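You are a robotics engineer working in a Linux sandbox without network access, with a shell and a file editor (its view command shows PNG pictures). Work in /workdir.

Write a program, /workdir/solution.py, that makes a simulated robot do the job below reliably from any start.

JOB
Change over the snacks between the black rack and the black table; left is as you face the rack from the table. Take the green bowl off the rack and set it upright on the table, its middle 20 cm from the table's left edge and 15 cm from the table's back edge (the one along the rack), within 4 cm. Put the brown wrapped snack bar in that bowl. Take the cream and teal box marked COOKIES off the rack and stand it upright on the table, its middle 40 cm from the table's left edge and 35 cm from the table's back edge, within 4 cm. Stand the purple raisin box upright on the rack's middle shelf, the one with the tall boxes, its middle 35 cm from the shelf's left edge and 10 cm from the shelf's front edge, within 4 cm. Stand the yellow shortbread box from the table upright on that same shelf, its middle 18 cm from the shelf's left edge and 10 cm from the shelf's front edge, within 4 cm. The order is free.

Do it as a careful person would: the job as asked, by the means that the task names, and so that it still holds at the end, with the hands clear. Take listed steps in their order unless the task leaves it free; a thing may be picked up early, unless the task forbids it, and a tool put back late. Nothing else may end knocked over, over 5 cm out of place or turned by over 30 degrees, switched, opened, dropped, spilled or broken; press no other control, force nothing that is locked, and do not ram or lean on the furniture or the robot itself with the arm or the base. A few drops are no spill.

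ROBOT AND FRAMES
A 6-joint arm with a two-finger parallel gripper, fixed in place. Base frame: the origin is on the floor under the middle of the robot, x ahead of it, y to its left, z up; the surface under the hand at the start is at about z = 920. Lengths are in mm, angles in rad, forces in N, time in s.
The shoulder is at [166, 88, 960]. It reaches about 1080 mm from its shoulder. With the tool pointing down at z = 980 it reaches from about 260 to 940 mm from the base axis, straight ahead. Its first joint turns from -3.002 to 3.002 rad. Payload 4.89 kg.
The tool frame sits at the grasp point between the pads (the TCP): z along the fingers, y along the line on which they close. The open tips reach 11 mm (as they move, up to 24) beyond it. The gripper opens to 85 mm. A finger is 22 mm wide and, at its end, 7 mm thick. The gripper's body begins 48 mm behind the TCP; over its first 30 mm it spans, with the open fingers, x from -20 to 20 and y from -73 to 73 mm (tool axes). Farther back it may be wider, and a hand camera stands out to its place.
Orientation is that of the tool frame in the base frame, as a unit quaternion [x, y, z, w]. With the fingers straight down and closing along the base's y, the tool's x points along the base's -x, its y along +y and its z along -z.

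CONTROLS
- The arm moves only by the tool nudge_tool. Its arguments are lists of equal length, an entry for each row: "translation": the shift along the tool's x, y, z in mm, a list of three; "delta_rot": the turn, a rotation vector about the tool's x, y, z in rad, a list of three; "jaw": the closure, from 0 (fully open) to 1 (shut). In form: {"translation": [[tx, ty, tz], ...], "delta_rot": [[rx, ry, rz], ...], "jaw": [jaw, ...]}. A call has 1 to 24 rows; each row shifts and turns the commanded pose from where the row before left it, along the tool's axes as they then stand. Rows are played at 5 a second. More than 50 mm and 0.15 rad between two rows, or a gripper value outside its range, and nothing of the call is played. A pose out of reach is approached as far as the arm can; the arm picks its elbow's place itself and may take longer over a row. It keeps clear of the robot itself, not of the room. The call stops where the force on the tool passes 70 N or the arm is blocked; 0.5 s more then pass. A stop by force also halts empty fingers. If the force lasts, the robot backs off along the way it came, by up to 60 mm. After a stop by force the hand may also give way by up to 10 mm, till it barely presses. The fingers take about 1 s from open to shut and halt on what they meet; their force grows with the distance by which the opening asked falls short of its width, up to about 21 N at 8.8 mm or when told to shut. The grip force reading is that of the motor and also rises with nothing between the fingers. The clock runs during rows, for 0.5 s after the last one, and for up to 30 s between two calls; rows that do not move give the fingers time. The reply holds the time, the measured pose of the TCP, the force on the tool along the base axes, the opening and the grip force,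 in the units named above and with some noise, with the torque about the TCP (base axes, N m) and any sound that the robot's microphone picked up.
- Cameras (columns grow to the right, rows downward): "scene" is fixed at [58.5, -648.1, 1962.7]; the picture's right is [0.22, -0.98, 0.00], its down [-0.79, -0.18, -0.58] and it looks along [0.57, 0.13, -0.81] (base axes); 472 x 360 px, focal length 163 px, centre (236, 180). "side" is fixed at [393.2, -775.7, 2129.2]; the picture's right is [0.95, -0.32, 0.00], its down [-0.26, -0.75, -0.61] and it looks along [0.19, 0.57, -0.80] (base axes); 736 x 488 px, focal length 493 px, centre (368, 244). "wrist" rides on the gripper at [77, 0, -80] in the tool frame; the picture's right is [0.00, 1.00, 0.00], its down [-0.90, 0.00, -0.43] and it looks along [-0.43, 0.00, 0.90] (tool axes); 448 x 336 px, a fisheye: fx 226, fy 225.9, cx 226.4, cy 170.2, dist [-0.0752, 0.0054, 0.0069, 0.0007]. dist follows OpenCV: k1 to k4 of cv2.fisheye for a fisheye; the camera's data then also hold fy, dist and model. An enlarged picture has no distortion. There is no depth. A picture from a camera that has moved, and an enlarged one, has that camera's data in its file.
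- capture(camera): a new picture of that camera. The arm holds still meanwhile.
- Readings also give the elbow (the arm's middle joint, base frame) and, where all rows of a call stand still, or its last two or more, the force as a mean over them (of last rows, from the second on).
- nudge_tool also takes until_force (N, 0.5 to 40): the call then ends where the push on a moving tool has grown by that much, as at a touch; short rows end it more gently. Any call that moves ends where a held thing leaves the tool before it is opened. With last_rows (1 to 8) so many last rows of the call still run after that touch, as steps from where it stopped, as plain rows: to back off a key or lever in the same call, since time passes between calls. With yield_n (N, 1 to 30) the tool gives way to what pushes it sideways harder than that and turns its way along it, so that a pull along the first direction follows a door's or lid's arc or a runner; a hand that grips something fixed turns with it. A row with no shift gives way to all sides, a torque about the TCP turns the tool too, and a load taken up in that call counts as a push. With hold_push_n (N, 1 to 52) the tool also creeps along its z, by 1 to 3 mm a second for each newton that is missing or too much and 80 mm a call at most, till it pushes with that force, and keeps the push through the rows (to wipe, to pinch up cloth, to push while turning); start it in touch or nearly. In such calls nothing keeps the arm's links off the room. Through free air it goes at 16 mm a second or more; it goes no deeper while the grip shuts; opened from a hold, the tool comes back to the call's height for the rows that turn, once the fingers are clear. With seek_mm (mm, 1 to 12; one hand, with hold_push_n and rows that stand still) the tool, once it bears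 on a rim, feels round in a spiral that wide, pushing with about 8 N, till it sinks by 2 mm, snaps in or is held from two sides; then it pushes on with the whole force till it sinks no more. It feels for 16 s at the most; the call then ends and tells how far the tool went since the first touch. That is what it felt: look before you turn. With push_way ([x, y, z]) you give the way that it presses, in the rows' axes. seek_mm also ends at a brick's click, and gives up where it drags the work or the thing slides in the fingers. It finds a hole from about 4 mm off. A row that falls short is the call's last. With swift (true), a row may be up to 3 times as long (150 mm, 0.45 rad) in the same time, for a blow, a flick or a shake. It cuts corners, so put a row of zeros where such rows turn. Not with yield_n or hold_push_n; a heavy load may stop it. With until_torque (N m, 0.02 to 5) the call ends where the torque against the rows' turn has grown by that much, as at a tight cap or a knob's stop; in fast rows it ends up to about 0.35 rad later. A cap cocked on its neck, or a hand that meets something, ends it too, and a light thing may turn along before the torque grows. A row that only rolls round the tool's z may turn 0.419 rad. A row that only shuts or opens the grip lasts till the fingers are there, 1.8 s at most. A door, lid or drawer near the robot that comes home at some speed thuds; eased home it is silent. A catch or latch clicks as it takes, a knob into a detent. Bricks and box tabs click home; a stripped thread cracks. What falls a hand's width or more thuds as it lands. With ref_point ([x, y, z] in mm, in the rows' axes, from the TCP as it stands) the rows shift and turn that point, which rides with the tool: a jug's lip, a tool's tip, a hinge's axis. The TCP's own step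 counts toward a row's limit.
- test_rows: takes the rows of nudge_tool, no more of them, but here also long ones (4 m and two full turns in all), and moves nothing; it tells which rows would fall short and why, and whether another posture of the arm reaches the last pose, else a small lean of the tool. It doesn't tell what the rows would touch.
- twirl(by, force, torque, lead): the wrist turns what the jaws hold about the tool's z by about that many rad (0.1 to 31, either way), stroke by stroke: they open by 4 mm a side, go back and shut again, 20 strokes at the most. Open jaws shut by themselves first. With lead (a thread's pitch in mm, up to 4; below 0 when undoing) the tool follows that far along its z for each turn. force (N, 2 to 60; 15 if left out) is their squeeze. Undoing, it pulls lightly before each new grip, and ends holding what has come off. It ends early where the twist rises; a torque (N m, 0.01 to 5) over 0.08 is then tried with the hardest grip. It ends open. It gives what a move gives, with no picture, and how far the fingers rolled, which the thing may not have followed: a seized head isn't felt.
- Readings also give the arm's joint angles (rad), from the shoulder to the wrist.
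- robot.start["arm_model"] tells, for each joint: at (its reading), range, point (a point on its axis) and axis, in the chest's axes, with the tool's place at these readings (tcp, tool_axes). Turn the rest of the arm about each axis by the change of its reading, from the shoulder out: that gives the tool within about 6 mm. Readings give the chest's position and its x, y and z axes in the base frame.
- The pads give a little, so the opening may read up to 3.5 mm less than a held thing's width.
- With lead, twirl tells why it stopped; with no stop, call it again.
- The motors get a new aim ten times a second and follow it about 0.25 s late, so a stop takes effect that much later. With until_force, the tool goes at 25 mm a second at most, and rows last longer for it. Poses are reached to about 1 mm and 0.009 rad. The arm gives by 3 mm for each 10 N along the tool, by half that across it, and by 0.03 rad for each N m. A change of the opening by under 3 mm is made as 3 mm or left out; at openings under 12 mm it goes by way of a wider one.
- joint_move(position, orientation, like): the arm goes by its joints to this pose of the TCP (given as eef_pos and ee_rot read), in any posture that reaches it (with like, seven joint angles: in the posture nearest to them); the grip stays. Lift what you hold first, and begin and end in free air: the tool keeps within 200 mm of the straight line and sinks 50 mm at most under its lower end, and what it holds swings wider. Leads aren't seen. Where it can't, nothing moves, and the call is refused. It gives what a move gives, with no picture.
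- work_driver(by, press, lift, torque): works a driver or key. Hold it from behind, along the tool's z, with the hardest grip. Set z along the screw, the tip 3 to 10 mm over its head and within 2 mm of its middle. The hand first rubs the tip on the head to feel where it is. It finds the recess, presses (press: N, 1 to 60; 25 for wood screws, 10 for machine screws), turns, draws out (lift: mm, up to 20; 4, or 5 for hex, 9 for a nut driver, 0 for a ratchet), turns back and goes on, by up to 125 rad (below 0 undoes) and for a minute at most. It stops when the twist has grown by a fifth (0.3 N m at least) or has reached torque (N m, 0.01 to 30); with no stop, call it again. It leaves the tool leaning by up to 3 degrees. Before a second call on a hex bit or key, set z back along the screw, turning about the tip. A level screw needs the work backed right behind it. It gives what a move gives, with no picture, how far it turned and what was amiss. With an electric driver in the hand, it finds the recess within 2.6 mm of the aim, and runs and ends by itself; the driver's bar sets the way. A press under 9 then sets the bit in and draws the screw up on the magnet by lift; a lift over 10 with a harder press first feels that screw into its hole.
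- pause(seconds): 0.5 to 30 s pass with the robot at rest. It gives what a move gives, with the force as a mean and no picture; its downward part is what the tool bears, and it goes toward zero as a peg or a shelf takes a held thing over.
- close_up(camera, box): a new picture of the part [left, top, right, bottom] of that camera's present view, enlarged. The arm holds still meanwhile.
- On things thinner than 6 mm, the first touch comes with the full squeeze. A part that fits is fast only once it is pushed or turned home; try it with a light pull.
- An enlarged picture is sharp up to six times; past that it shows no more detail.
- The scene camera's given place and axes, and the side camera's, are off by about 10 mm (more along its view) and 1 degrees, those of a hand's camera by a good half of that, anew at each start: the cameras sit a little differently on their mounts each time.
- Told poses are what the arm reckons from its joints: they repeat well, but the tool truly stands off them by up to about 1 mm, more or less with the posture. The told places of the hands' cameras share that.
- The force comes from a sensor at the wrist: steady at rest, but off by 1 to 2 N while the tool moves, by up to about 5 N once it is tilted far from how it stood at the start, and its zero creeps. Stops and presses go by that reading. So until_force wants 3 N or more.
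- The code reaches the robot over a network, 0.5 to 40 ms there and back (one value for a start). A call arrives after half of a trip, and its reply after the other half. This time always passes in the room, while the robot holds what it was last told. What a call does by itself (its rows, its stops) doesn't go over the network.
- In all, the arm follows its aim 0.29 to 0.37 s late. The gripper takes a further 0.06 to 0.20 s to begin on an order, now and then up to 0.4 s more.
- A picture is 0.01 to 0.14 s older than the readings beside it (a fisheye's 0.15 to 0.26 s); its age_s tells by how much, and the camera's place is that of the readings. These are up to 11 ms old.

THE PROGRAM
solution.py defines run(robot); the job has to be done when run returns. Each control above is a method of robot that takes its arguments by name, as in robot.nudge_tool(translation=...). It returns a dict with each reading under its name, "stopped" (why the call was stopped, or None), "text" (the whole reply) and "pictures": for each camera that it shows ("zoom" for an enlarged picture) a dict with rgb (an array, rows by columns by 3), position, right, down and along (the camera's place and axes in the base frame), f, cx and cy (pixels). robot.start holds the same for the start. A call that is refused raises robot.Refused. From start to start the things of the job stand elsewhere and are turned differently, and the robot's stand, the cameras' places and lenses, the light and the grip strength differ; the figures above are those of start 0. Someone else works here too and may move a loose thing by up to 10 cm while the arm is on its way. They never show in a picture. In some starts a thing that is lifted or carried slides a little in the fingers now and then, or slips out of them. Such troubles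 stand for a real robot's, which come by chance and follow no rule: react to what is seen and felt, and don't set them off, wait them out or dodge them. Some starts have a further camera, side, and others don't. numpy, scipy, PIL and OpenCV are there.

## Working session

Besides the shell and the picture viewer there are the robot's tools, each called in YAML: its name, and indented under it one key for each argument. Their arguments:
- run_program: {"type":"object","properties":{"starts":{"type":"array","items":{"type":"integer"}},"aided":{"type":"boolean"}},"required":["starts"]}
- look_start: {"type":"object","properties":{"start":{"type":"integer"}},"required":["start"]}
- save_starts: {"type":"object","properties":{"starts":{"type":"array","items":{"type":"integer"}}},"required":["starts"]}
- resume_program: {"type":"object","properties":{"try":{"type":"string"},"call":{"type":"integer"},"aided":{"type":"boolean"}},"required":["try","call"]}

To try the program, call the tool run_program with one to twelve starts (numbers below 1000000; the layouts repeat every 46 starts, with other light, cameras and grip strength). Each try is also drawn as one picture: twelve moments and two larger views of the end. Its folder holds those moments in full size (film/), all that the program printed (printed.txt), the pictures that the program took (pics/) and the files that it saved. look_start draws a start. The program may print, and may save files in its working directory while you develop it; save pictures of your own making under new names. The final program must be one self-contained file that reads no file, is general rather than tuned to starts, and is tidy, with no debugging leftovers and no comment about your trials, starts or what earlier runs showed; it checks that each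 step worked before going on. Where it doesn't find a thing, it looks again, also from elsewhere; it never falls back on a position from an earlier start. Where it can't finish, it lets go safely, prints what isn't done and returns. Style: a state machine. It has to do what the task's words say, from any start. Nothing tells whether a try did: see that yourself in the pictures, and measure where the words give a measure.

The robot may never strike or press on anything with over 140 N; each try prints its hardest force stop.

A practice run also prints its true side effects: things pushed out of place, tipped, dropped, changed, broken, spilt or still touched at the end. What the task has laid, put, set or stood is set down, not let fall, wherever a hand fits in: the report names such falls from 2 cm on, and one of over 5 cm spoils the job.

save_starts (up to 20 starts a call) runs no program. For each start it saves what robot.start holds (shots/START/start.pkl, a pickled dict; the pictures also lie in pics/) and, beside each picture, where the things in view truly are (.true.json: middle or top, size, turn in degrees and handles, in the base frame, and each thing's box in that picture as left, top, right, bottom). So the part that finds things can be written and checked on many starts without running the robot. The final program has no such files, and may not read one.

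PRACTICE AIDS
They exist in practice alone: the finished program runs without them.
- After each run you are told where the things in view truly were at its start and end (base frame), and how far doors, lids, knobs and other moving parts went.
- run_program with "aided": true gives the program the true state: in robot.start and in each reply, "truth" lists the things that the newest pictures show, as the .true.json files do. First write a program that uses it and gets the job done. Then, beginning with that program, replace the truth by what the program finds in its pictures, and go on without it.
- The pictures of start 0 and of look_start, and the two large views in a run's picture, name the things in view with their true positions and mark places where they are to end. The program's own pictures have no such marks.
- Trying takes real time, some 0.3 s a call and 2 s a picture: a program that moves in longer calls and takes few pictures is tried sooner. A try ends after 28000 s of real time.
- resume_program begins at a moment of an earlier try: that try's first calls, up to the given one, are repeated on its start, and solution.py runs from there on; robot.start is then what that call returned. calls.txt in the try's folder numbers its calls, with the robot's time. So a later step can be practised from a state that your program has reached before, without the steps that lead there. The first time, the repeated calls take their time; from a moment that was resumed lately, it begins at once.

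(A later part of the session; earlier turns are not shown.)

```bash
cd /workdir && cat src/50_job.py
```

```text
# ----------------------------------------------------------------------------
# The job
# ----------------------------------------------------------------------------
class Job:
    """A state machine: each state is a method that returns the next one."""
    GOAL_TOLERANCE, POOR_PLAN = 27.0, 50.0
    TRIES_EACH, MOST_TROUBLES = 8, 25
    # Drawn-in postures from which the hand camera looks round without coming near any furniture.
    LOOKOUTS = np.array([(0.2, -0.66, 1.45, 1.5, 1.85, -2.45), (-0.7, -0.66, 1.45, 1.6, 1.95, -2.45),
                         (-0.75, -0.66, 1.45, 1.5, 2.25, -2.45)])
    # For each top, the points to look at in a search, and from how far.
    SWEEPS = {TABLE_Z: ([(250, -480, TABLE_Z), (550, -300, TABLE_Z), (300, -180, TABLE_Z)], 480),
              SHELF_Z: ([(230, 190, SHELF_Z + 30), (470, 170, SHELF_Z + 50), (370, 200, SHELF_Z + 40)], 380)}

    def __init__(self, robot):
        self.robot, self.things, self.driver = robot, job_things(), Driver(robot)
        self.arm, self.planner = self.driver.arm, Planner(self.driver, self.things)
        self.eyes, self.bowl, self.bar = Eyes(self.driver, self.things), self.things[0], self.things[-1]
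        self.tries, self.parked, self.alarms = Counter(), Counter(), Counter()
        self.troubles, self.room_found, self.checked = 0, False, set()
        self.thing = self.plan = self.hold = self.place = None

    def run(self):
        state = self.find_room
        while state is not None:
            try:
                state = state()
            except Exception as trouble:
                print(f"{state.__name__}: {trouble}")
                self.troubles += 1
                state = self.recover if self.troubles < self.MOST_TROUBLES else \
                    self.give_up if self.troubles == self.MOST_TROUBLES else self.finish

    # States ------------------------------------------------------------------
    def find_room(self):
        """Draws the arm in, looks round and finds the table; each new attempt tips the camera further."""
        self.driver.gauge_grip()
        space, q = Space(self.arm, [], FULL_OPENING), self.driver.joints
        drawn_in = [np.clip(q[0], -0.8, 0.1), *FOLDED[1:5], q[5]]
        for posture in [drawn_in, *self.LOOKOUTS - vec(0, 0, 0, 0.15, 0, 0) * self.troubles]:
            self.travel(space.by_joints(self.driver.joints, posture), space)
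            self.eyes.snap()
        self.room_found = self.eyes.find_room()
        if not self.room_found:
            raise Trouble("the table is not to be made out")
        return self.survey

    def survey(self):
        """Looks over the table and the shelf for the things."""
        self.sweep(TABLE_Z, least_gap=45)
        self.room_found = self.eyes.tune()
        if not self.room_found:
            raise Trouble("the table is not where it seemed to be")
        views = {TABLE_Z: self.eyes.first_views[:], SHELF_Z: self.sweep(SHELF_Z)}
        for thing in self.things:
            thing.pose, sure = self.eyes.search(thing, views[thing.top], places_on(thing.top, 13))
            thing.doubt = 0.0 if sure else 25.0
        return self.choose

    def choose(self):
        """Picks the next thing to move and plans how; only if none can go to its goal is one put aside."""
        self.update()
        for make_room in (False, True):
            for thing in self.things:
                if not self.is_waiting(thing) or (thing is self.bar and self.is_waiting(self.bowl) and not make_room):
                    continue
                self.update(thing, self.bowl if thing is self.bar else thing)
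                self.plan = self.plan_for(thing, make_room) if self.is_waiting(thing) else None
                if self.plan is not None:
                    self.thing = thing
                    self.tries[thing] += 1
                    return self.approach
        return self.inspect

    def approach(self):
        """Takes the open hand to just before the thing, the last stretch by feel, and looks whether it is still there."""
        thing, path, driver = self.thing, self.plan.path, self.driver
        space = self.planner.space(thing.open_to)
        gaps = hand_gap(self.arm.forward(path), thing.open_to, thing.leeway(MAY_BE_MOVED))
        last_clear = np.flatnonzero(gaps > 5).max(initial=0)
        self.checked.clear()
        driver.set_opening(thing.open_to)
        self.travel(path[:last_clear + 1], space)
        touched = driver.follow(path[last_clear:], 0.055, until_force=5)
        if not touched and (self.eyes.follow(thing, self.eyes.snap()) is thing.pose or self.alarms[thing] >= 2):
            return getattr(self, self.plan.state)
        print(f"The {thing.name} is not where it was.")
        before, thing.doubt = thing.pose, MAY_BE_MOVED
        self.travel(path[np.flatnonzero(gaps > 26).max(initial=0):driver.place_on(path) + 1][::-1], space)
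        driver.set_opening(FULL_OPENING)
        self.update(thing)
        self.alarms[thing] += thing.pose is not None and thing.strayed(before) < 10
        return self.choose

    def swing_round(self):
        """Turns a box with a stroke of the shut fingers."""
        stroke, line = self.plan.stroke, self.driver.line
        self.thing.doubt = 40.0
        self.driver.set_opening(0)
        if not line(stroke.tool, 5, until_force=6):
            line(stroke.tool.shifted(stroke.pull), 4, until_force=8)
            line(self.driver.tool.towards(stroke.tool, 0.15), 5)
        line(self.driver.tool.shifted(stroke.before.p - stroke.tool.p), 8)
        self.driver.set_opening(FULL_OPENING)
        return self.choose

    def drag(self):
        """Presses on a lying thing and drags it until it juts out over an edge."""
        thing, line, track = self.thing, self.driver.line, self.plan.track
        tools, axes, thing.doubt = track * self.plan.press, thing.pose.R, 25.0
        self.driver.set_opening(PRESS_OPENING)
        if line(tools[0].shifted(UP * 28), 3, until_force=6) or not line(tools[0].shifted(-UP * 10), 2, until_force=4):
            raise Trouble(f"the top of the {thing.name} is not where it should be")
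        for leg in (1, 2):
            self.check(line(tools[leg], 8, hold_push_n=8, push_way=(-tools.R[0, 2]).tolist()))
            thing.pose = track[leg] * Pose(np.zeros(3), axes)
        line(tools[2].shifted(UP * 30), 5)
        self.driver.set_opening(FULL_OPENING)
        return self.choose

    def take(self):
        """Closes in and grips."""
        thing, grip = self.thing, self.plan.grip
        thing.doubt = 30.0
        if self.driver.line(grip.tool, 3, until_force=6):
            raise Trouble(f"the hand met something on its way to the {thing.name}")
        if thing is self.bowl and thing.lying:
            shares = np.linspace(0, 1, 25)[1:]
            self.driver.play(grip.tool.towards(grip.tool.shifted(grip.rise), shares),
                             1 - np.interp(shares, [0, 1], [thing.open_to, 12]) / FULL_OPENING, until_force=12)
        if thing.grip_force is None:
            self.driver.set_opening(0)
        else:
            self.driver.squeeze(thing.width - thing.pad_give, thing.grip_force)
        if not self.is_holding(thing):
            raise Trouble(f"the fingers did not close on the {thing.name}")
        self.hold = grip.hold
        return self.lift

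    def lift(self):
        raised = self.planner.lift_off(self.thing, self.driver.tool, self.hold, self.plan.low)
        if raised is not None:
            self.check(self.driver.line(raised, 6))
        self.has_shifted()
        return self.carry

    def carry(self):
        """Takes the held thing to just over its place, with a look at it before the last stretch and after it."""
        thing, plan, joints = self.thing, self.plan, self.driver.joints
        unswung = Pose(np.zeros(3), plan.grip.hold.R @ self.hold.R.T) * self.hold
        for hold in [self.hold] if self.hangs_steeply() else [unswung, self.hold]:
            places = self.planner.places(thing, hold, plan.poses, plan.pose_cost, joints, plan.low, self.hold)
            if len(places):
                break
        for i in [i for i in (0, 3, 12, 40) if i < len(places)]:
            path = self.planner.carry_route(thing, self.hold, joints, places[i], plan.low)
            if path is not None:
                self.place = places[i]
                far = np.flatnonzero(np.linalg.norm(self.arm.forward(path).p - self.place.above.p, axis=1) > 200)
                for leg in [path[:far[-1] + 1], path[far[-1]:]] if plan.watched and len(far) > 8 else [path]:
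                    self.travel(leg, self.planner.carrying(thing, self.hold), 0.7)
                    if self.has_shifted():
                        return self.carry
                self.check_bowl()
                return self.roll_upright if np.linalg.norm(self.place.touch.p - self.place.tool.p) > 22 else self.set_down
        raise Trouble(f"there is no way to carry the {thing.name}")

    def roll_upright(self):
        """Stands a box that has swung down in the fingers on its lowest edge, and rolls it back over that edge."""
        place, driver, shares = self.place, self.driver, np.linspace(0, 1, 13)[1:, None]
        driver.line(place.touch.shifted(-UP * 8), 4, until_force=4)
        self.check()
        turns = rotation(shares * rotvec(place.pose.R @ (place.touch * self.hold).R.T))
        arc = place.edge + turns @ (place.touch.p - place.edge) + (1 - shares) * (driver.tool.p - place.touch.p)
        driver.play(Pose(arc + shares * UP * 12, np.tile(place.tool.R, (len(arc), 1, 1))), until_force=15)
        self.hold = place.tool.inverse() * place.pose
        return self.set_down

    def set_down(self):
        """Lowers the thing until it touches; a touch that comes early has to come twice, with the thing standing flat."""
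        touched_at = -np.inf
        for height, step in ((20, 5), (-14, 1.8), (-14, 1.8), (-40, 1.8), (-70, 1.8)):
            stopped = self.driver.line(self.place.tool.shifted(UP * height), step, until_force=4)
            self.check()
            if stopped:
                height = self.driver.tool.p[2] - self.place.tool.p[2]
                if height < 7:
                    return self.release
                if abs(height - touched_at) < 2.5:
                    self.check_bowl()
                    self.has_shifted()
                    tipped = self.place.pose.R @ (self.driver.tool * self.hold).R.T
                    return self.lift if Pose(np.zeros(3), tipped).tilt > rad(12) else self.release
                touched_at = height
        raise Trouble(f"the {self.thing.name} did not touch down")

    def release(self):
        thing, place = self.thing, self.place
        self.driver.set_opening(thing.release_to, rows=4)
        self.let_go(doubt=12.0)
        thing.fallen = not thing.upright
        self.check(self.driver.line(self.driver.tool.shifted(place.after.p - place.tool.p), 10))
        self.driver.set_opening(FULL_OPENING)
        return self.choose

    def recover(self):
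        """Goes on with a thing that is still in the hand; else draws the hand back to look anew."""
        thing = self.thing
        if not self.room_found:
            return self.find_room if self.troubles < 3 else self.finish
        if self.hold is not None and self.is_holding(thing):
            self.plan.troubles += 1
            if self.plan.troubles > 1:
                self.divert(thing.top if self.plan.low or self.plan.troubles > 3 else TABLE_Z)
            return self.lift if self.plan.troubles < 6 else self.give_up
        if self.hold is not None:
            self.let_go(MAY_BE_MOVED)
            thing.fallen = True
        self.draw_back()
        return self.choose

    def inspect(self):
        """Looks at all that has not been seen since the last move; what is not right is taken up again."""
        seen = len(self.checked)
        self.update(*self.things)
        return self.choose if len(self.checked) > seen else self.finish

    def give_up(self):
        """Lowers a held thing on to whatever is under it and lets go."""
        if self.hold is not None:
            if self.is_holding(self.thing) and not self.driver.line(self.driver.tool.shifted(-UP * 500), 3, until_force=5):
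                return self.finish
            self.let_go(MAY_BE_MOVED)
            self.draw_back()
        return self.finish

    def finish(self):
        undone = [thing.name for thing in self.things if not self.is_done(thing)]
        print("Not done: " + ", ".join(undone) if undone else "All done.")

    # What the states know ----------------------------------------------------
    def is_done(self, thing):
        if thing.pose is None or thing.doubt:
            return False
        if thing is self.bar:
            return self.bowl.contains(thing.pose)
        offset = thing.pose.p - UP * thing.size[2] / 2 - thing.goal
        return thing.upright and np.hypot(*offset[:2]) < self.GOAL_TOLERANCE and abs(offset[2]) < 15

    def is_waiting(self, thing):
        """A thing that has slipped from the fingers is set down anew even if it landed on its goal."""
        if thing.pose is None or self.tries[thing] >= self.TRIES_EACH:
            return False
        return thing.fallen or not self.is_done(thing)

    def is_holding(self, thing):
        return self.driver.grip > 3 and max(thing.width - 9, 1.5) < self.driver.opening < thing.width + 7

    def hangs_steeply(self):
        """Whether the held thing has swung down too far to be rolled back over its lowest edge."""
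        return np.linalg.norm(rotvec(self.hold.R @ self.plan.grip.hold.R.T)) > rad(46)

    def check(self, stopped=None):
        if self.hold is not None and not self.is_holding(self.thing):
            raise Trouble(f"the {self.thing.name} has left the fingers")
        if stopped:
            raise Trouble(stopped)

    def check_bowl(self):
        """Looks whether the bowl is still under the bar; if it is not, the bar goes back on the table for now."""
        bowl, bar = self.bowl, self.bar
        if self.thing is bar and bowl.contains(self.place.pose) and self.alarms[bar, bowl] < 2:
            pose = self.eyes.follow(bowl, self.eyes.snap(), [bar.block(self.driver.tool * self.hold)])
            if pose is not bowl.pose:
                bowl.pose, bowl.doubt = pose or bowl.pose, 15.0 if pose else MAY_BE_MOVED
                self.alarms[bar, bowl] += 1
                self.divert(TABLE_Z)
                raise Trouble("the bowl is not where it was")

    def has_shifted(self):
        """Looks whether a held box has slid or swung in the fingers, and notes how it now hangs."""
        if not self.plan.watched:
            return False
        hold = self.eyes.in_hand(self.thing, self.plan.grip.hold, self.hold)
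        self.check()
        if hold is self.hold:
            return False
        print(f"The {self.thing.name} has shifted in the fingers.")
        self.hold = hold
        self.plan.watched -= 1
        return True

    def divert(self, top):
        """Changes the plan: the held thing is to be put aside on a top."""
        self.plan.poses, self.plan.pose_cost = self.planner.parking_poses(self.thing, top, self.hangs_steeply())

    def plan_for(self, thing, make_room):
        """A good transfer to the goal; failing that, one to a place from which the thing is easier to take."""
        if thing is self.bar and (self.bowl.pose is None or self.bowl.lying):
            return None
        plan, is_box = self.planner.transfer(thing, *self.planner.goal_poses(thing)), isinstance(thing, Box)
        if plan and (plan.cost < self.POOR_PLAN or not is_box or thing.on_shelf or self.parked[thing]):
            return plan
        if self.is_done(thing) or self.parked[thing] >= 4:
            return plan
        if not (make_room or thing.lying or (is_box and thing.on_shelf)):
            return None
        parking = self.planner.parking_poses(thing, thing.top)
        detour = self.planner.transfer(thing, *parking)
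        if not detour and not plan and thing.lying:
            detour = self.planner.drag(thing)
        if not detour and is_box and thing.on_shelf and thing.upright:
            detour = self.planner.transfer(thing, *parking, pinch=True) or self.planner.stroke(thing)
        self.parked[thing] += bool(detour)
        return detour or plan

    # Moving ------------------------------------------------------------------
    def travel(self, path, space, pace=1.0):
        self.check(self.driver.follow(path, pace * np.interp(space.gaps(path), [10, 50], [0.35, 0.95])))

    def let_go(self, doubt):
        """Notes that the thing is out of the hand, somewhere near where it was held."""
        thing = self.thing
        thing.pose, thing.doubt, self.hold = thing.resting(self.driver.tool * self.hold), doubt, None

    def draw_back(self):
        """Opens the hand and takes it away from the thing that it was at."""
        if self.thing is not None:
            self.driver.set_opening(self.thing.open_to, rows=3)
            way_out = self.planner.way_out(self.thing)
            if way_out is not None:
                self.driver.line(way_out, 5, until_force=10)
        self.driver.set_opening(FULL_OPENING)

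    # Looking -----------------------------------------------------------------
    def look_at(self, target, distance, hidden=(), least_gap=28, unlike=2, side=None):
        """Takes a picture of a point from the best viewpoint that differs from those of the last pictures."""
        space = self.planner.space(self.driver.opening)
        views = self.planner.viewpoints(target, distance, space, hidden, least_gap, self.eyes.last_views[-unlike:], side)
        for i in [i for i in (0, 10, 50) if i < len(views)]:
            path = space.route(self.driver.joints, views.q[i], max(least_gap - 5, 24))
            if path is not None:
                self.travel(path, space)
                break
        return self.eyes.snap()

    def sweep(self, top, least_gap=28):
        spots, distance = self.SWEEPS[top]
        return [self.look_at(vec(*spot), distance, least_gap=least_gap) for spot in spots]

    def update(self, *wanted):
        """Looks at the wanted things and at all whose places are in doubt, unless that has just been done."""
        while True:
            due = [thing for thing in self.things if thing not in self.checked
                   and (thing in wanted or thing.pose is None or thing.doubt)]
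            if not due:
                return
            thing = max(due, key=lambda thing: thing.doubt)
            if thing is self.bar and self.bowl not in self.checked and self.bowl.contains(thing.pose):
                thing = self.bowl
            self.locate(thing)
            self.checked.add(thing)

    def locate(self, thing):
        """Looks closely where a thing should be and, failing that, searches its own top and then the other."""
        own = thing.top
        for top, lenient in ((None, False), (own, False), (TABLE_Z + SHELF_Z - own, False), (own, True)):
            if top is not None:
                thing.pose, thing.top = None, top
                thing.pose, thing.doubt = self.eyes.search(thing, self.sweep(top), places_on(top, 13))[0], 25.0
            if thing.pose is not None and self.look_closely(thing, lenient):
                return
        thing.pose, thing.top = None, own

    def look_closely(self, thing, lenient):
        """Fixes a thing's pose from two near views; tells whether it was there.

        If lenient, a doubtful fit will do once other views have given the same pose.
        """
        for attempt in range(3):
            aimed, distance = thing.pose.p, 300 + thing.doubt
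            views = [self.look_at(aimed, distance, [thing], unlike=2 + 2 * (attempt > 0)) for _ in range(2)]
            pose, sure = self.eyes.search(thing, views, places_near(aimed, 190))
            shift = np.linalg.norm(pose.p - aimed) if pose else np.inf
            if (sure and distance < 340 and shift < 110) or (lenient and attempt > 0 and shift < 6):
                thing.pose, thing.doubt = pose, 0.0
                self.note_the_rest(thing, views)
                if isinstance(thing, Box) and (thing.fallen or not thing.upright):
                    self.find_way_up(thing, views)
                return True
            if pose is None and attempt > 0:
                break
            thing.pose, thing.doubt = pose or thing.pose, 15.0 if sure else 35.0 if pose else MAY_BE_MOVED
        return False

    def find_way_up(self, box, views):
        """Tells the top of a fallen box from its bottom by its print, looking at either broad face if need be."""
        normal = box.pose.R[:, 1] * np.sign((self.arm.pivot + UP * 500 - box.pose.p) @ box.pose.R[:, 1])
        for side in (normal, -normal, normal, None):
            way_up = self.eyes.way_up(box, views)
            if way_up or side is None:
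                break
            views = views + [self.look_at(box.pose.p, 280, [box], side=side)]
        if way_up < 0:
            box.pose = box.pose * Pose(np.zeros(3), rotation([0, np.pi, 0]))
        box.fallen = True

    def note_the_rest(self, thing, views):
        """Takes from views of one thing what they show of the others."""
        if thing is self.bowl and self.eyes.finds_in(thing, self.bar, views):
            lie = about_z(self.bar.pose.yaw if self.bar.pose else 0)
            self.bar.pose, self.bar.doubt = Pose(thing.pose.p + UP * 12, lie), 0.0
            self.checked.add(self.bar)
        for other in self.things:
            if other is not thing and other not in self.checked and other.pose is not None and not other.doubt:
                if not (other is self.bar and self.is_done(other)) and self.eyes.misses(other, views):
                    other.doubt = MAY_BE_MOVED


def run(robot):
    Job(robot).run()
```

```bash
cd /workdir && cat src/40_eyes.py src/42_fit.py src/44_find.py
```

```text
# ----------------------------------------------------------------------------
# Pictures
# ----------------------------------------------------------------------------
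def pick(image, pixels):
    """Samples an image between its pixels."""
    flat = np.clip(pixels.reshape(-1, 2), -9, 9999).astype(np.float32)
    count = len(flat)
    flat = np.pad(flat, ((0, 1024 - count % 1024), (0, 0))).reshape(-1, 1024, 2)
    values = cv2.remap(image, flat, None, cv2.INTER_LINEAR, borderMode=cv2.BORDER_REPLICATE)
    return values.reshape(-1, *image.shape[2:])[:count].reshape(*pixels.shape[:-1], *image.shape[2:])


class View:
    """A picture with its camera. One from the hand knows which of its pixels show the hand itself."""

    def __init__(self, picture, opening=None):
        self.rgb = np.ascontiguousarray(picture["rgb"])
        self.told = Pose(picture["position"], np.stack([picture["right"], picture["down"], picture["along"]], 1))
        self.camera = self.told
        self.focal, self.centre = vec(picture["f"], picture.get("fy", picture["f"])), vec(picture["cx"], picture["cy"])
        self.angles = np.linspace(0, 1.45, 600)
        if picture.get("model") == "fisheye":
            self.radii = self.angles * np.polyval([*picture["dist"][::-1], 1], self.angles ** 2)
        else:
            self.radii = np.tan(self.angles)
        self.free = np.zeros(self.rgb.shape[:2], np.float32)
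        self.free[3:-3, 3:-3] = 1
        if opening is not None:
            self._mask_hand(opening)

    def _mask_hand(self, opening):
        rows, columns = np.indices(self.free.shape)
        rays = self.rays(np.stack([columns, rows], -1))
        balls = hand_balls(opening)
        for (*centre, _), radius in zip(balls, balls[:, 3] + 3):
            centre = (centre - CAMERA_ON_HAND.p) @ CAMERA_ON_HAND.R
            if centre[2] > radius:
                self.free[rays @ centre > np.sqrt(centre @ centre - radius ** 2)] = 0
        self.free[3:] = np.minimum.accumulate(self.free[3:], axis=0)
        self.free[np.hypot(columns - self.centre[0], rows - self.centre[1]) > 0.96 * self.focal[0]] = 0

    def project(self, points):
        local = (points - self.camera.p) @ self.camera.R
        off_axis = np.hypot(local[..., 0], local[..., 1]) + 1e-9
        radius = np.interp(np.arctan2(off_axis, local[..., 2]), self.angles, self.radii, right=99)
        return local[..., :2] * (radius / off_axis)[..., None] * self.focal + self.centre

    def rays(self, pixels):
        """The directions of pixels in the camera's own frame."""
        offset = (pixels - self.centre) / self.focal
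        angle = np.interp(np.linalg.norm(offset, axis=-1), self.radii, self.angles)[..., None]
        return np.concatenate([unit(offset) * np.sin(angle), np.cos(angle)], -1)

    def shows(self, points, blocks=()):
        """True for points that are in the picture and hidden neither by the hand nor by a block."""
        shown = pick(self.free, self.project(points)) > 0.99
        for block in blocks:
            shown[shown] = ~block.crosses(self.camera.p, points[shown])
        return shown

    @cached_property
    def tones(self):
        """The logarithm of the colours: shade and colour cast only shift it."""
        return np.log(cv2.GaussianBlur(self.rgb.astype(np.float32), (0, 0), 0.7) + 10)

    @cached_property
    def burnt(self):
        """For each colour of each pixel, whether it is too bright for the camera."""
        return np.clip((self.tones - np.float32(np.log(240))) * 12, 0, 1)

    @cached_property
    def greenness(self):
        """How much greener each pixel is than the greyest parts of the picture."""
        green = cv2.GaussianBlur(self.tones @ np.float32([-0.35, 1, -0.65]), (0, 0), 1)
        return green - np.float32(np.percentile(green[self.free > 0], 12))

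    @cached_property
    def features(self):
        grey = cv2.cvtColor(self.rgb, cv2.COLOR_RGB2GRAY)
        spots, marks = cv2.SIFT_create(600, contrastThreshold=0.012).detectAndCompute(grey, self.free.astype(np.uint8))
        return self.rays(np.array([spot.pt for spot in spots]).reshape(-1, 2)), marks


MOUNT_LIMITS = vec(24, 24, 24, 8, 8, 8)


def mount_error(values):
    """A shift, and a turn given by how far it moves a point 200 mm away."""
    return Pose(values[:3], rotation(values[3:6] / 200))


def calibrate(views, start):
    """How the hand camera sits off its told place, from features that several views have in common."""
    pairs = []
    for i, j in combinations(range(len(views)), 2):
        (rays_a, marks_a), (rays_b, marks_b) = views[i].features, views[j].features
        if min(len(rays_a), len(rays_b)) > 1 and np.linalg.norm(views[i].told.p - views[j].told.p) > 40:
            for best, second in cv2.BFMatcher().knnMatch(marks_a, marks_b, 2):
                if best.distance < 0.78 * second.distance:
                    pairs.append((i, j, *rays_a[best.queryIdx], *rays_b[best.trainIdx]))
    if len(pairs) < 30:
        return start
    pairs = np.array(pairs)
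    told = Pose([view.told.p for view in views], [view.told.R for view in views])
    first, second = pairs[:, :2].T.astype(int)

    def misses(values):
        cameras = told * mount_error(values)
        a, b = ((cameras.R[k] @ rays[..., None])[..., 0] for k, rays in ((first, pairs[:, 2:5]), (second, pairs[:, 5:])))
        baseline = unit(cameras.p[second] - cameras.p[first])
        across_a, across_b = np.cross(baseline, a), np.cross(baseline, b)
        off_plane = (across_a * b).sum(1) / np.sqrt((across_a ** 2 + across_b ** 2).sum(1) + 1e-3)
        return np.concatenate([views[0].focal[0] * off_plane, np.tile(values / 25, 3)])

    def solved(values, scales):
        for scale in scales:
            result = least_squares(misses, values, bounds=(-MOUNT_LIMITS, MOUNT_LIMITS), loss="cauchy", f_scale=scale)
            values = result.x
        return result

    results = solved(np.zeros(6), (3, 1, 0.4)), solved(np.zeros(6), (0.8, 0.4)), solved(0.99 * start, (0.4,))
    return min(results, key=lambda result: result.cost).x


def find_table(views):
    """The base's rough pose in the room: the table is a grey oblong amid the green of floor and walls."""
    cell, count = 12.0, 360
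    x, y = grid(*[(np.arange(count) - count / 2) * cell] * 2)
    plane = np.stack([x, y, 0 * x + TABLE_Z], 1).reshape(count, count, 3)
    plans = []
    for view in views:
        shown = view.shows(plane) & (np.linalg.norm(plane - view.camera.p, axis=-1) < 4 * (view.camera.p[2] - TABLE_Z))
        green = np.clip(pick(view.greenness, view.project(plane)), 0, 0.13)
        plans.append(np.where(shown, green, np.nan).astype(np.float32))
    long, deep = round(TABLE_LENGTH / cell), round(TABLE_DEPTH / cell)
    left, back = (count // 2 + a.astype(int) for a in grid(np.arange(8, 55), np.arange(0, deep)))
    right, front = left + long, back - deep
    found = []
    for yaw in rad(np.arange(0, 360, 2.0)):
        turn = cv2.getRotationMatrix2D((count / 2, count / 2), np.degrees(yaw), 1)
        turned = np.array([cv2.warpAffine(plan, turn, plan.shape, borderValue=np.nan) for plan in plans])
        rise_x, rise_y = (np.nansum(np.roll(turned, -2, axis) - np.roll(turned, 2, axis), 0) for axis in (1, 2))
        ends, sides = np.cumsum(rise_x, 1), np.cumsum(rise_y, 0)
        floor = np.nansum(np.maximum(turned - 0.06, 0), 0).cumsum(0).cumsum(1)
        score = (ends[right, back] - ends[right, front] - ends[left, back] + ends[left, front]
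                 + sides[right, back] - sides[left, back] - sides[right, front] + sides[left, front]
                 - 0.12 * (floor[right, back] - floor[left, back] - floor[right, front] + floor[left, front]))
        i = np.argmax(score)
        found.append((score[i], yaw, count / 2 - left[i], count / 2 - back[i]))
    _, yaw, x, y = max(found)
    return Pose(vec(x, y, 0) * cell, about_z(yaw))


# ----------------------------------------------------------------------------
# Fitting shapes to pictures
# ----------------------------------------------------------------------------
class Shape:
    """The edges of a convex body as points, each with its direction and the normals of its two faces."""

    def __init__(self, corners, spacing):
        hull, rows = ConvexHull(corners), []
        for face, others in enumerate(hull.neighbors):
            for k, other in enumerate(others):
                normals = hull.equations[[face, other], :3]
                if face < other and normals[0] @ normals[1] < 0.999:
                    a, b = corners[np.delete(hull.simplices[face], k)]
                    count = max(round(np.linalg.norm(b - a) / spacing), 1)
                    rows += [(a + (b - a) * (i + 0.5) / count, unit(b - a), *normals) for i in range(count)]
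        self.points, self.along, self.first, self.second = np.array(rows).transpose(1, 0, 2)
        self.crease = (self.first * self.second).sum(1) < 0.3

    def seen_from(self, eye, pose):
        """The edges of the posed body (or a stack of them) as an eye sees them.

        out is the way across an edge that shows as a turn of 1 rad; rim marks the silhouette.
        """
        sight = self.points - pose.inverse().apply(eye[None])
        first, second = (sight * self.first).sum(-1) < 0, (sight * self.second).sum(-1) < 0
        out = unit(np.cross(self.along, sight)) * np.linalg.norm(sight, axis=-1, keepdims=True)
        out *= np.sign((out * (self.first + self.second)).sum(-1, keepdims=True))
        turned = Pose(0 * pose.p, pose.R)
        return Options(points=pose.apply(self.points), out=turned.apply(out), rim=first ^ second,
                       along=turned.apply(self.along), seen=(first ^ second) | (first & second & self.crease))


def edge_profiles(view, edges, reach, likeness):
    """For each edge point and each offset across it, in pixels, how much the picture looks like that edge."""
    offsets = np.arange(-reach - 6, reach + 7) / view.focal[0]
    across = edges.points[:, None] + offsets[:, None] * edges.out[:, None]
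    length = edges.along * np.maximum(np.linalg.norm(edges.out, axis=1, keepdims=True) / view.focal[0], 1)
    pixels = view.project(across + np.multiply.outer([-4, -2, 0, 2, 4], length)[:, :, None])
    step = np.linalg.norm(np.gradient(pick(view.tones, pixels).mean(0), axis=1), axis=-1)
    profile = step / (step + 0.035)
    if likeness is not None:
        like = uniform_filter1d(pick(likeness, pixels[2]), 5, axis=1)
        profile += 0.7 * edges.rim[:, None] * np.maximum(np.roll(like, 3, 1) - np.roll(like, -3, 1), -0.3)
    return np.where(pick(view.free, pixels[2]) > 0.99, profile, 0.3)[:, 6:-6]


def settle(shape, pose, views, blocks, moves, pivot, spans, likeness=None):
    """Moves a body until its edges lie on those in the pictures; gives its pose, the fit and the points seen.

    moves are the ways in which it is free, each a shift and a turn about the pivot, to be taken by up to each span.
    """
    steps = np.stack(grid(*[np.linspace(-1, 1, 13 if len(moves) > 2 else 25)] * len(moves)), 1)
    fit, count = 0.0, 0
    for span in spans:
        total, count = np.zeros(len(steps)), 0
        for view in views:
            edges = shape.seen_from(view.camera.p, pose)
            edges = edges[edges.seen & view.shows(edges.points, blocks)]
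            if len(edges.points) < 6:
                continue
            shifts = moves[:, None, :3] + np.cross(moves[:, None, 3:], edges.points - pivot)
            gains = span * view.focal[0] * (shifts * edges.out).sum(-1) / (edges.out ** 2).sum(-1)
            reach = int(min(np.abs(gains).sum(0).max(), 70)) + 2
            profiles = edge_profiles(view, edges, reach, likeness and likeness(view))
            slack = int(np.median(np.abs(gains).max(0)) / 12) * 2 + 1
            profiles = (profiles + maximum_filter1d(profiles, slack, axis=1)) / 2
            rows = np.broadcast_to(np.arange(len(profiles)), (len(steps), len(profiles)))
            total += pick(profiles.astype(np.float32), np.stack([steps @ gains + reach, rows], -1)).sum(1)
            count += len(profiles)
        if count == 0:
            break
        best = np.argmax(total / count - 0.002 * (steps ** 2).sum(1))
        move, fit = span * steps[best] @ moves, total[best] / count
        pose = Pose(pivot + move[:3], rotation(move[3:])) * pose.shifted(-pivot)
        pivot = pivot + move[:3]
    return pose, fit, count


def level_moves(radius):
    """The ways in which a body is free on a level top: the turn moves points at that radius as far as a shift."""
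    return np.array([[1, 0, 0, 0, 0, 0], [0, 1, 0, 0, 0, 0], [0, 0, 0, 0, 0, 1 / radius]], float)


# ----------------------------------------------------------------------------
# Finding the things
# ----------------------------------------------------------------------------
TOPS = {TABLE_Z: ((25, 900), (-TABLE_DEPTH + 25, -15)), SHELF_Z: ((-40, 620), (SHELF_FRONT + 10, 450))}
SCREENS = [SHELF] + RACK[1:2] + RACK[3:]


def places_on(top, spacing):
    x, y = grid(*[np.arange(*limits, spacing) for limits in TOPS[top]])
    return np.stack([x, y, 0 * x + top], 1)


def places_near(point, radius):
    places = places_on(top_under(point), 12)
    return places[np.linalg.norm((places - point)[:, :2], axis=1) < radius]


def top_tones(view, top):
    """The tones of the table's or the shelf's top in a view."""
    places = places_on(top, 18)
    return pick(view.tones, view.project(places[view.shows(places, SCREENS)]))


def unlike_best(poses, score, yaws=None):
    """The four poses that score best, leaving out those that are much like a better one."""
    found, yaws = [], 0 * score if yaws is None else yaws
    for _ in range(4):
        best = np.argmax(score)
        found.append(poses[best])
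        apart = np.linalg.norm(poses.p - poses.p[best], axis=1) + 70 * np.abs(wrap(yaws - yaws[best], np.pi))
        score = np.where(apart < 30, -9, score)
    return found


class Finder:
    """Finds one thing by its colours and its shape."""

    def __init__(self, thing, cast):
        self.thing, self.cast, self.maps = thing, cast, {}
        self.fine, self.rough = Shape(thing.corners(), 7), Shape(thing.corners(), 35)
        self.inside = np.stack(grid(*np.outer(thing.size, [-0.36, -0.12, 0.12, 0.36])), 1)
        self.inside = self.inside[::3] * ([0.75, 0.75, 1] if isinstance(thing, Bowl) else 1)

    def colours(self, view, top):
        """Two maps of a view: where it has the thing's own hues, and where it looks like the thing at all."""
        if (view, top) not in self.maps:
            tones = view.tones - self.cast
            chroma = tones[..., ::2] - tones[..., 1:2]
            white, slack = view.burnt.min(-1), 0.03 + 0.2 * isinstance(self.thing, Box) * view.burnt.max(-1)
            hued = 0.15 * self.thing.pale * white
            for hue in self.thing.hues:
                along, across = chroma @ unit(hue), chroma @ unit(hue[::-1] * [1, -1])
                strength = np.clip(along / np.linalg.norm(hue) * 3.3 - 0.5, 0, 1)
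                hued = np.maximum(hued, strength * np.exp(-(across / (slack + 0.22 * np.abs(along))) ** 2))
            ground = top_tones(view, top)
            level = np.median(ground if len(ground) > 40 else view.tones[view.free > 0])
            pale = np.clip((view.tones.mean(-1) - level - 0.12) / 0.35, 0, 1)
            pale *= np.maximum(np.exp(-(np.linalg.norm(chroma - [0, -0.03], axis=-1) / 0.19) ** 4), white)
            self.maps[view, top] = np.dstack([hued, np.maximum(hued, self.thing.pale * pale)]).astype(np.float32)
        return self.maps[view, top]

    def coverage(self, points, views, top, blocks, wanted=None):
        """The two colour maps, averaged over the last axis of the points where views show them, and how much that is."""
        total, weight = np.zeros((*points(views[0]).shape[:-2], 2)), 0
        for view in views:
            shown = view.shows(points(view), blocks) & (True if wanted is None else wanted(view))
            values = pick(self.colours(view, top), view.project(points(view)))
            total, weight = total + (values * shown[..., None]).mean(-2), weight + shown.mean(-1)
        return total / (weight[..., None] + 0.05), weight

    def silhouette(self, poses, views, top, blocks):
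        """How well poses part the thing's colours from the rest; and the share of its own hues within."""
        inside = poses.apply(self.inside)
        within, weight = self.coverage(lambda view: inside, views, top, blocks)
        edges = {view: self.rough.seen_from(view.camera.p, poses) for view in views}
        rings = {view: e.points + 12 * unit(e.out) for view, e in edges.items()}
        around, _ = self.coverage(rings.get, views, top, blocks, lambda view: edges[view].rim)
        return (within[..., 1] - 0.6 * around[..., 1]) * np.minimum(weight / 0.6, 1), within[..., 0]

    def guesses(self, places, attitude, views, blocks):
        """A few unlike poses over the places that the colours speak for."""
        top, height = places[0, 2], np.abs(attitude[2]) @ self.thing.size
        columns = places[:, None] + np.outer([0.15, 0.4, 0.65, 0.9], UP * height)
        within, weight = self.coverage(lambda view: columns, views, top, blocks)
        ring = places[:, None] + heading(rad(np.arange(0, 360, 60))) * 0.8 * self.thing.size.max()
        score = within[:, 1] + 0.3 * within[:, 0] - 0.5 * self.coverage(lambda view: ring, views, top, blocks)[0][:, 1]
        places = places[np.argsort(-score * np.minimum(weight, 1))[:220]]
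        index, yaw = grid(range(len(places)), [0] if isinstance(self.thing, Bowl) else rad(np.arange(0, 180, 15)))
        poses = Pose(places[index.astype(int)] + UP * height / 2, about_z(yaw) @ attitude)
        score, hued = self.silhouette(poses, views, top, blocks)
        return unlike_best(poses, score + np.minimum(hued, 0.12), yaw)

    def likeness(self, top):
        return lambda view: self.colours(view, top)[..., 1].copy()

    def fit_edges(self, pose, views, blocks, spans=(18, 7, 2.5), colour_blind=False):
        moves = level_moves(self.thing.size[0] / 2)[:2 if isinstance(self.thing, Bowl) else 3]
        likeness = None if colour_blind else self.likeness(top_under(pose.p))
        return settle(self.fine, pose, views, blocks, moves, pose.p, spans, likeness)

    def refine(self, pose, views, blocks):
        """The pose with its edges fitted, and its merit: how well edges and colours agree with it."""
        pose, fit, count = self.fit_edges(pose, views, blocks)
        score, hued = self.silhouette(pose, views, top_under(pose.p), blocks)
        return pose, (fit + score) * np.interp(count, [0, 60], [0.6, 1]) - 3 * max(0.08 - hued, 0)
```

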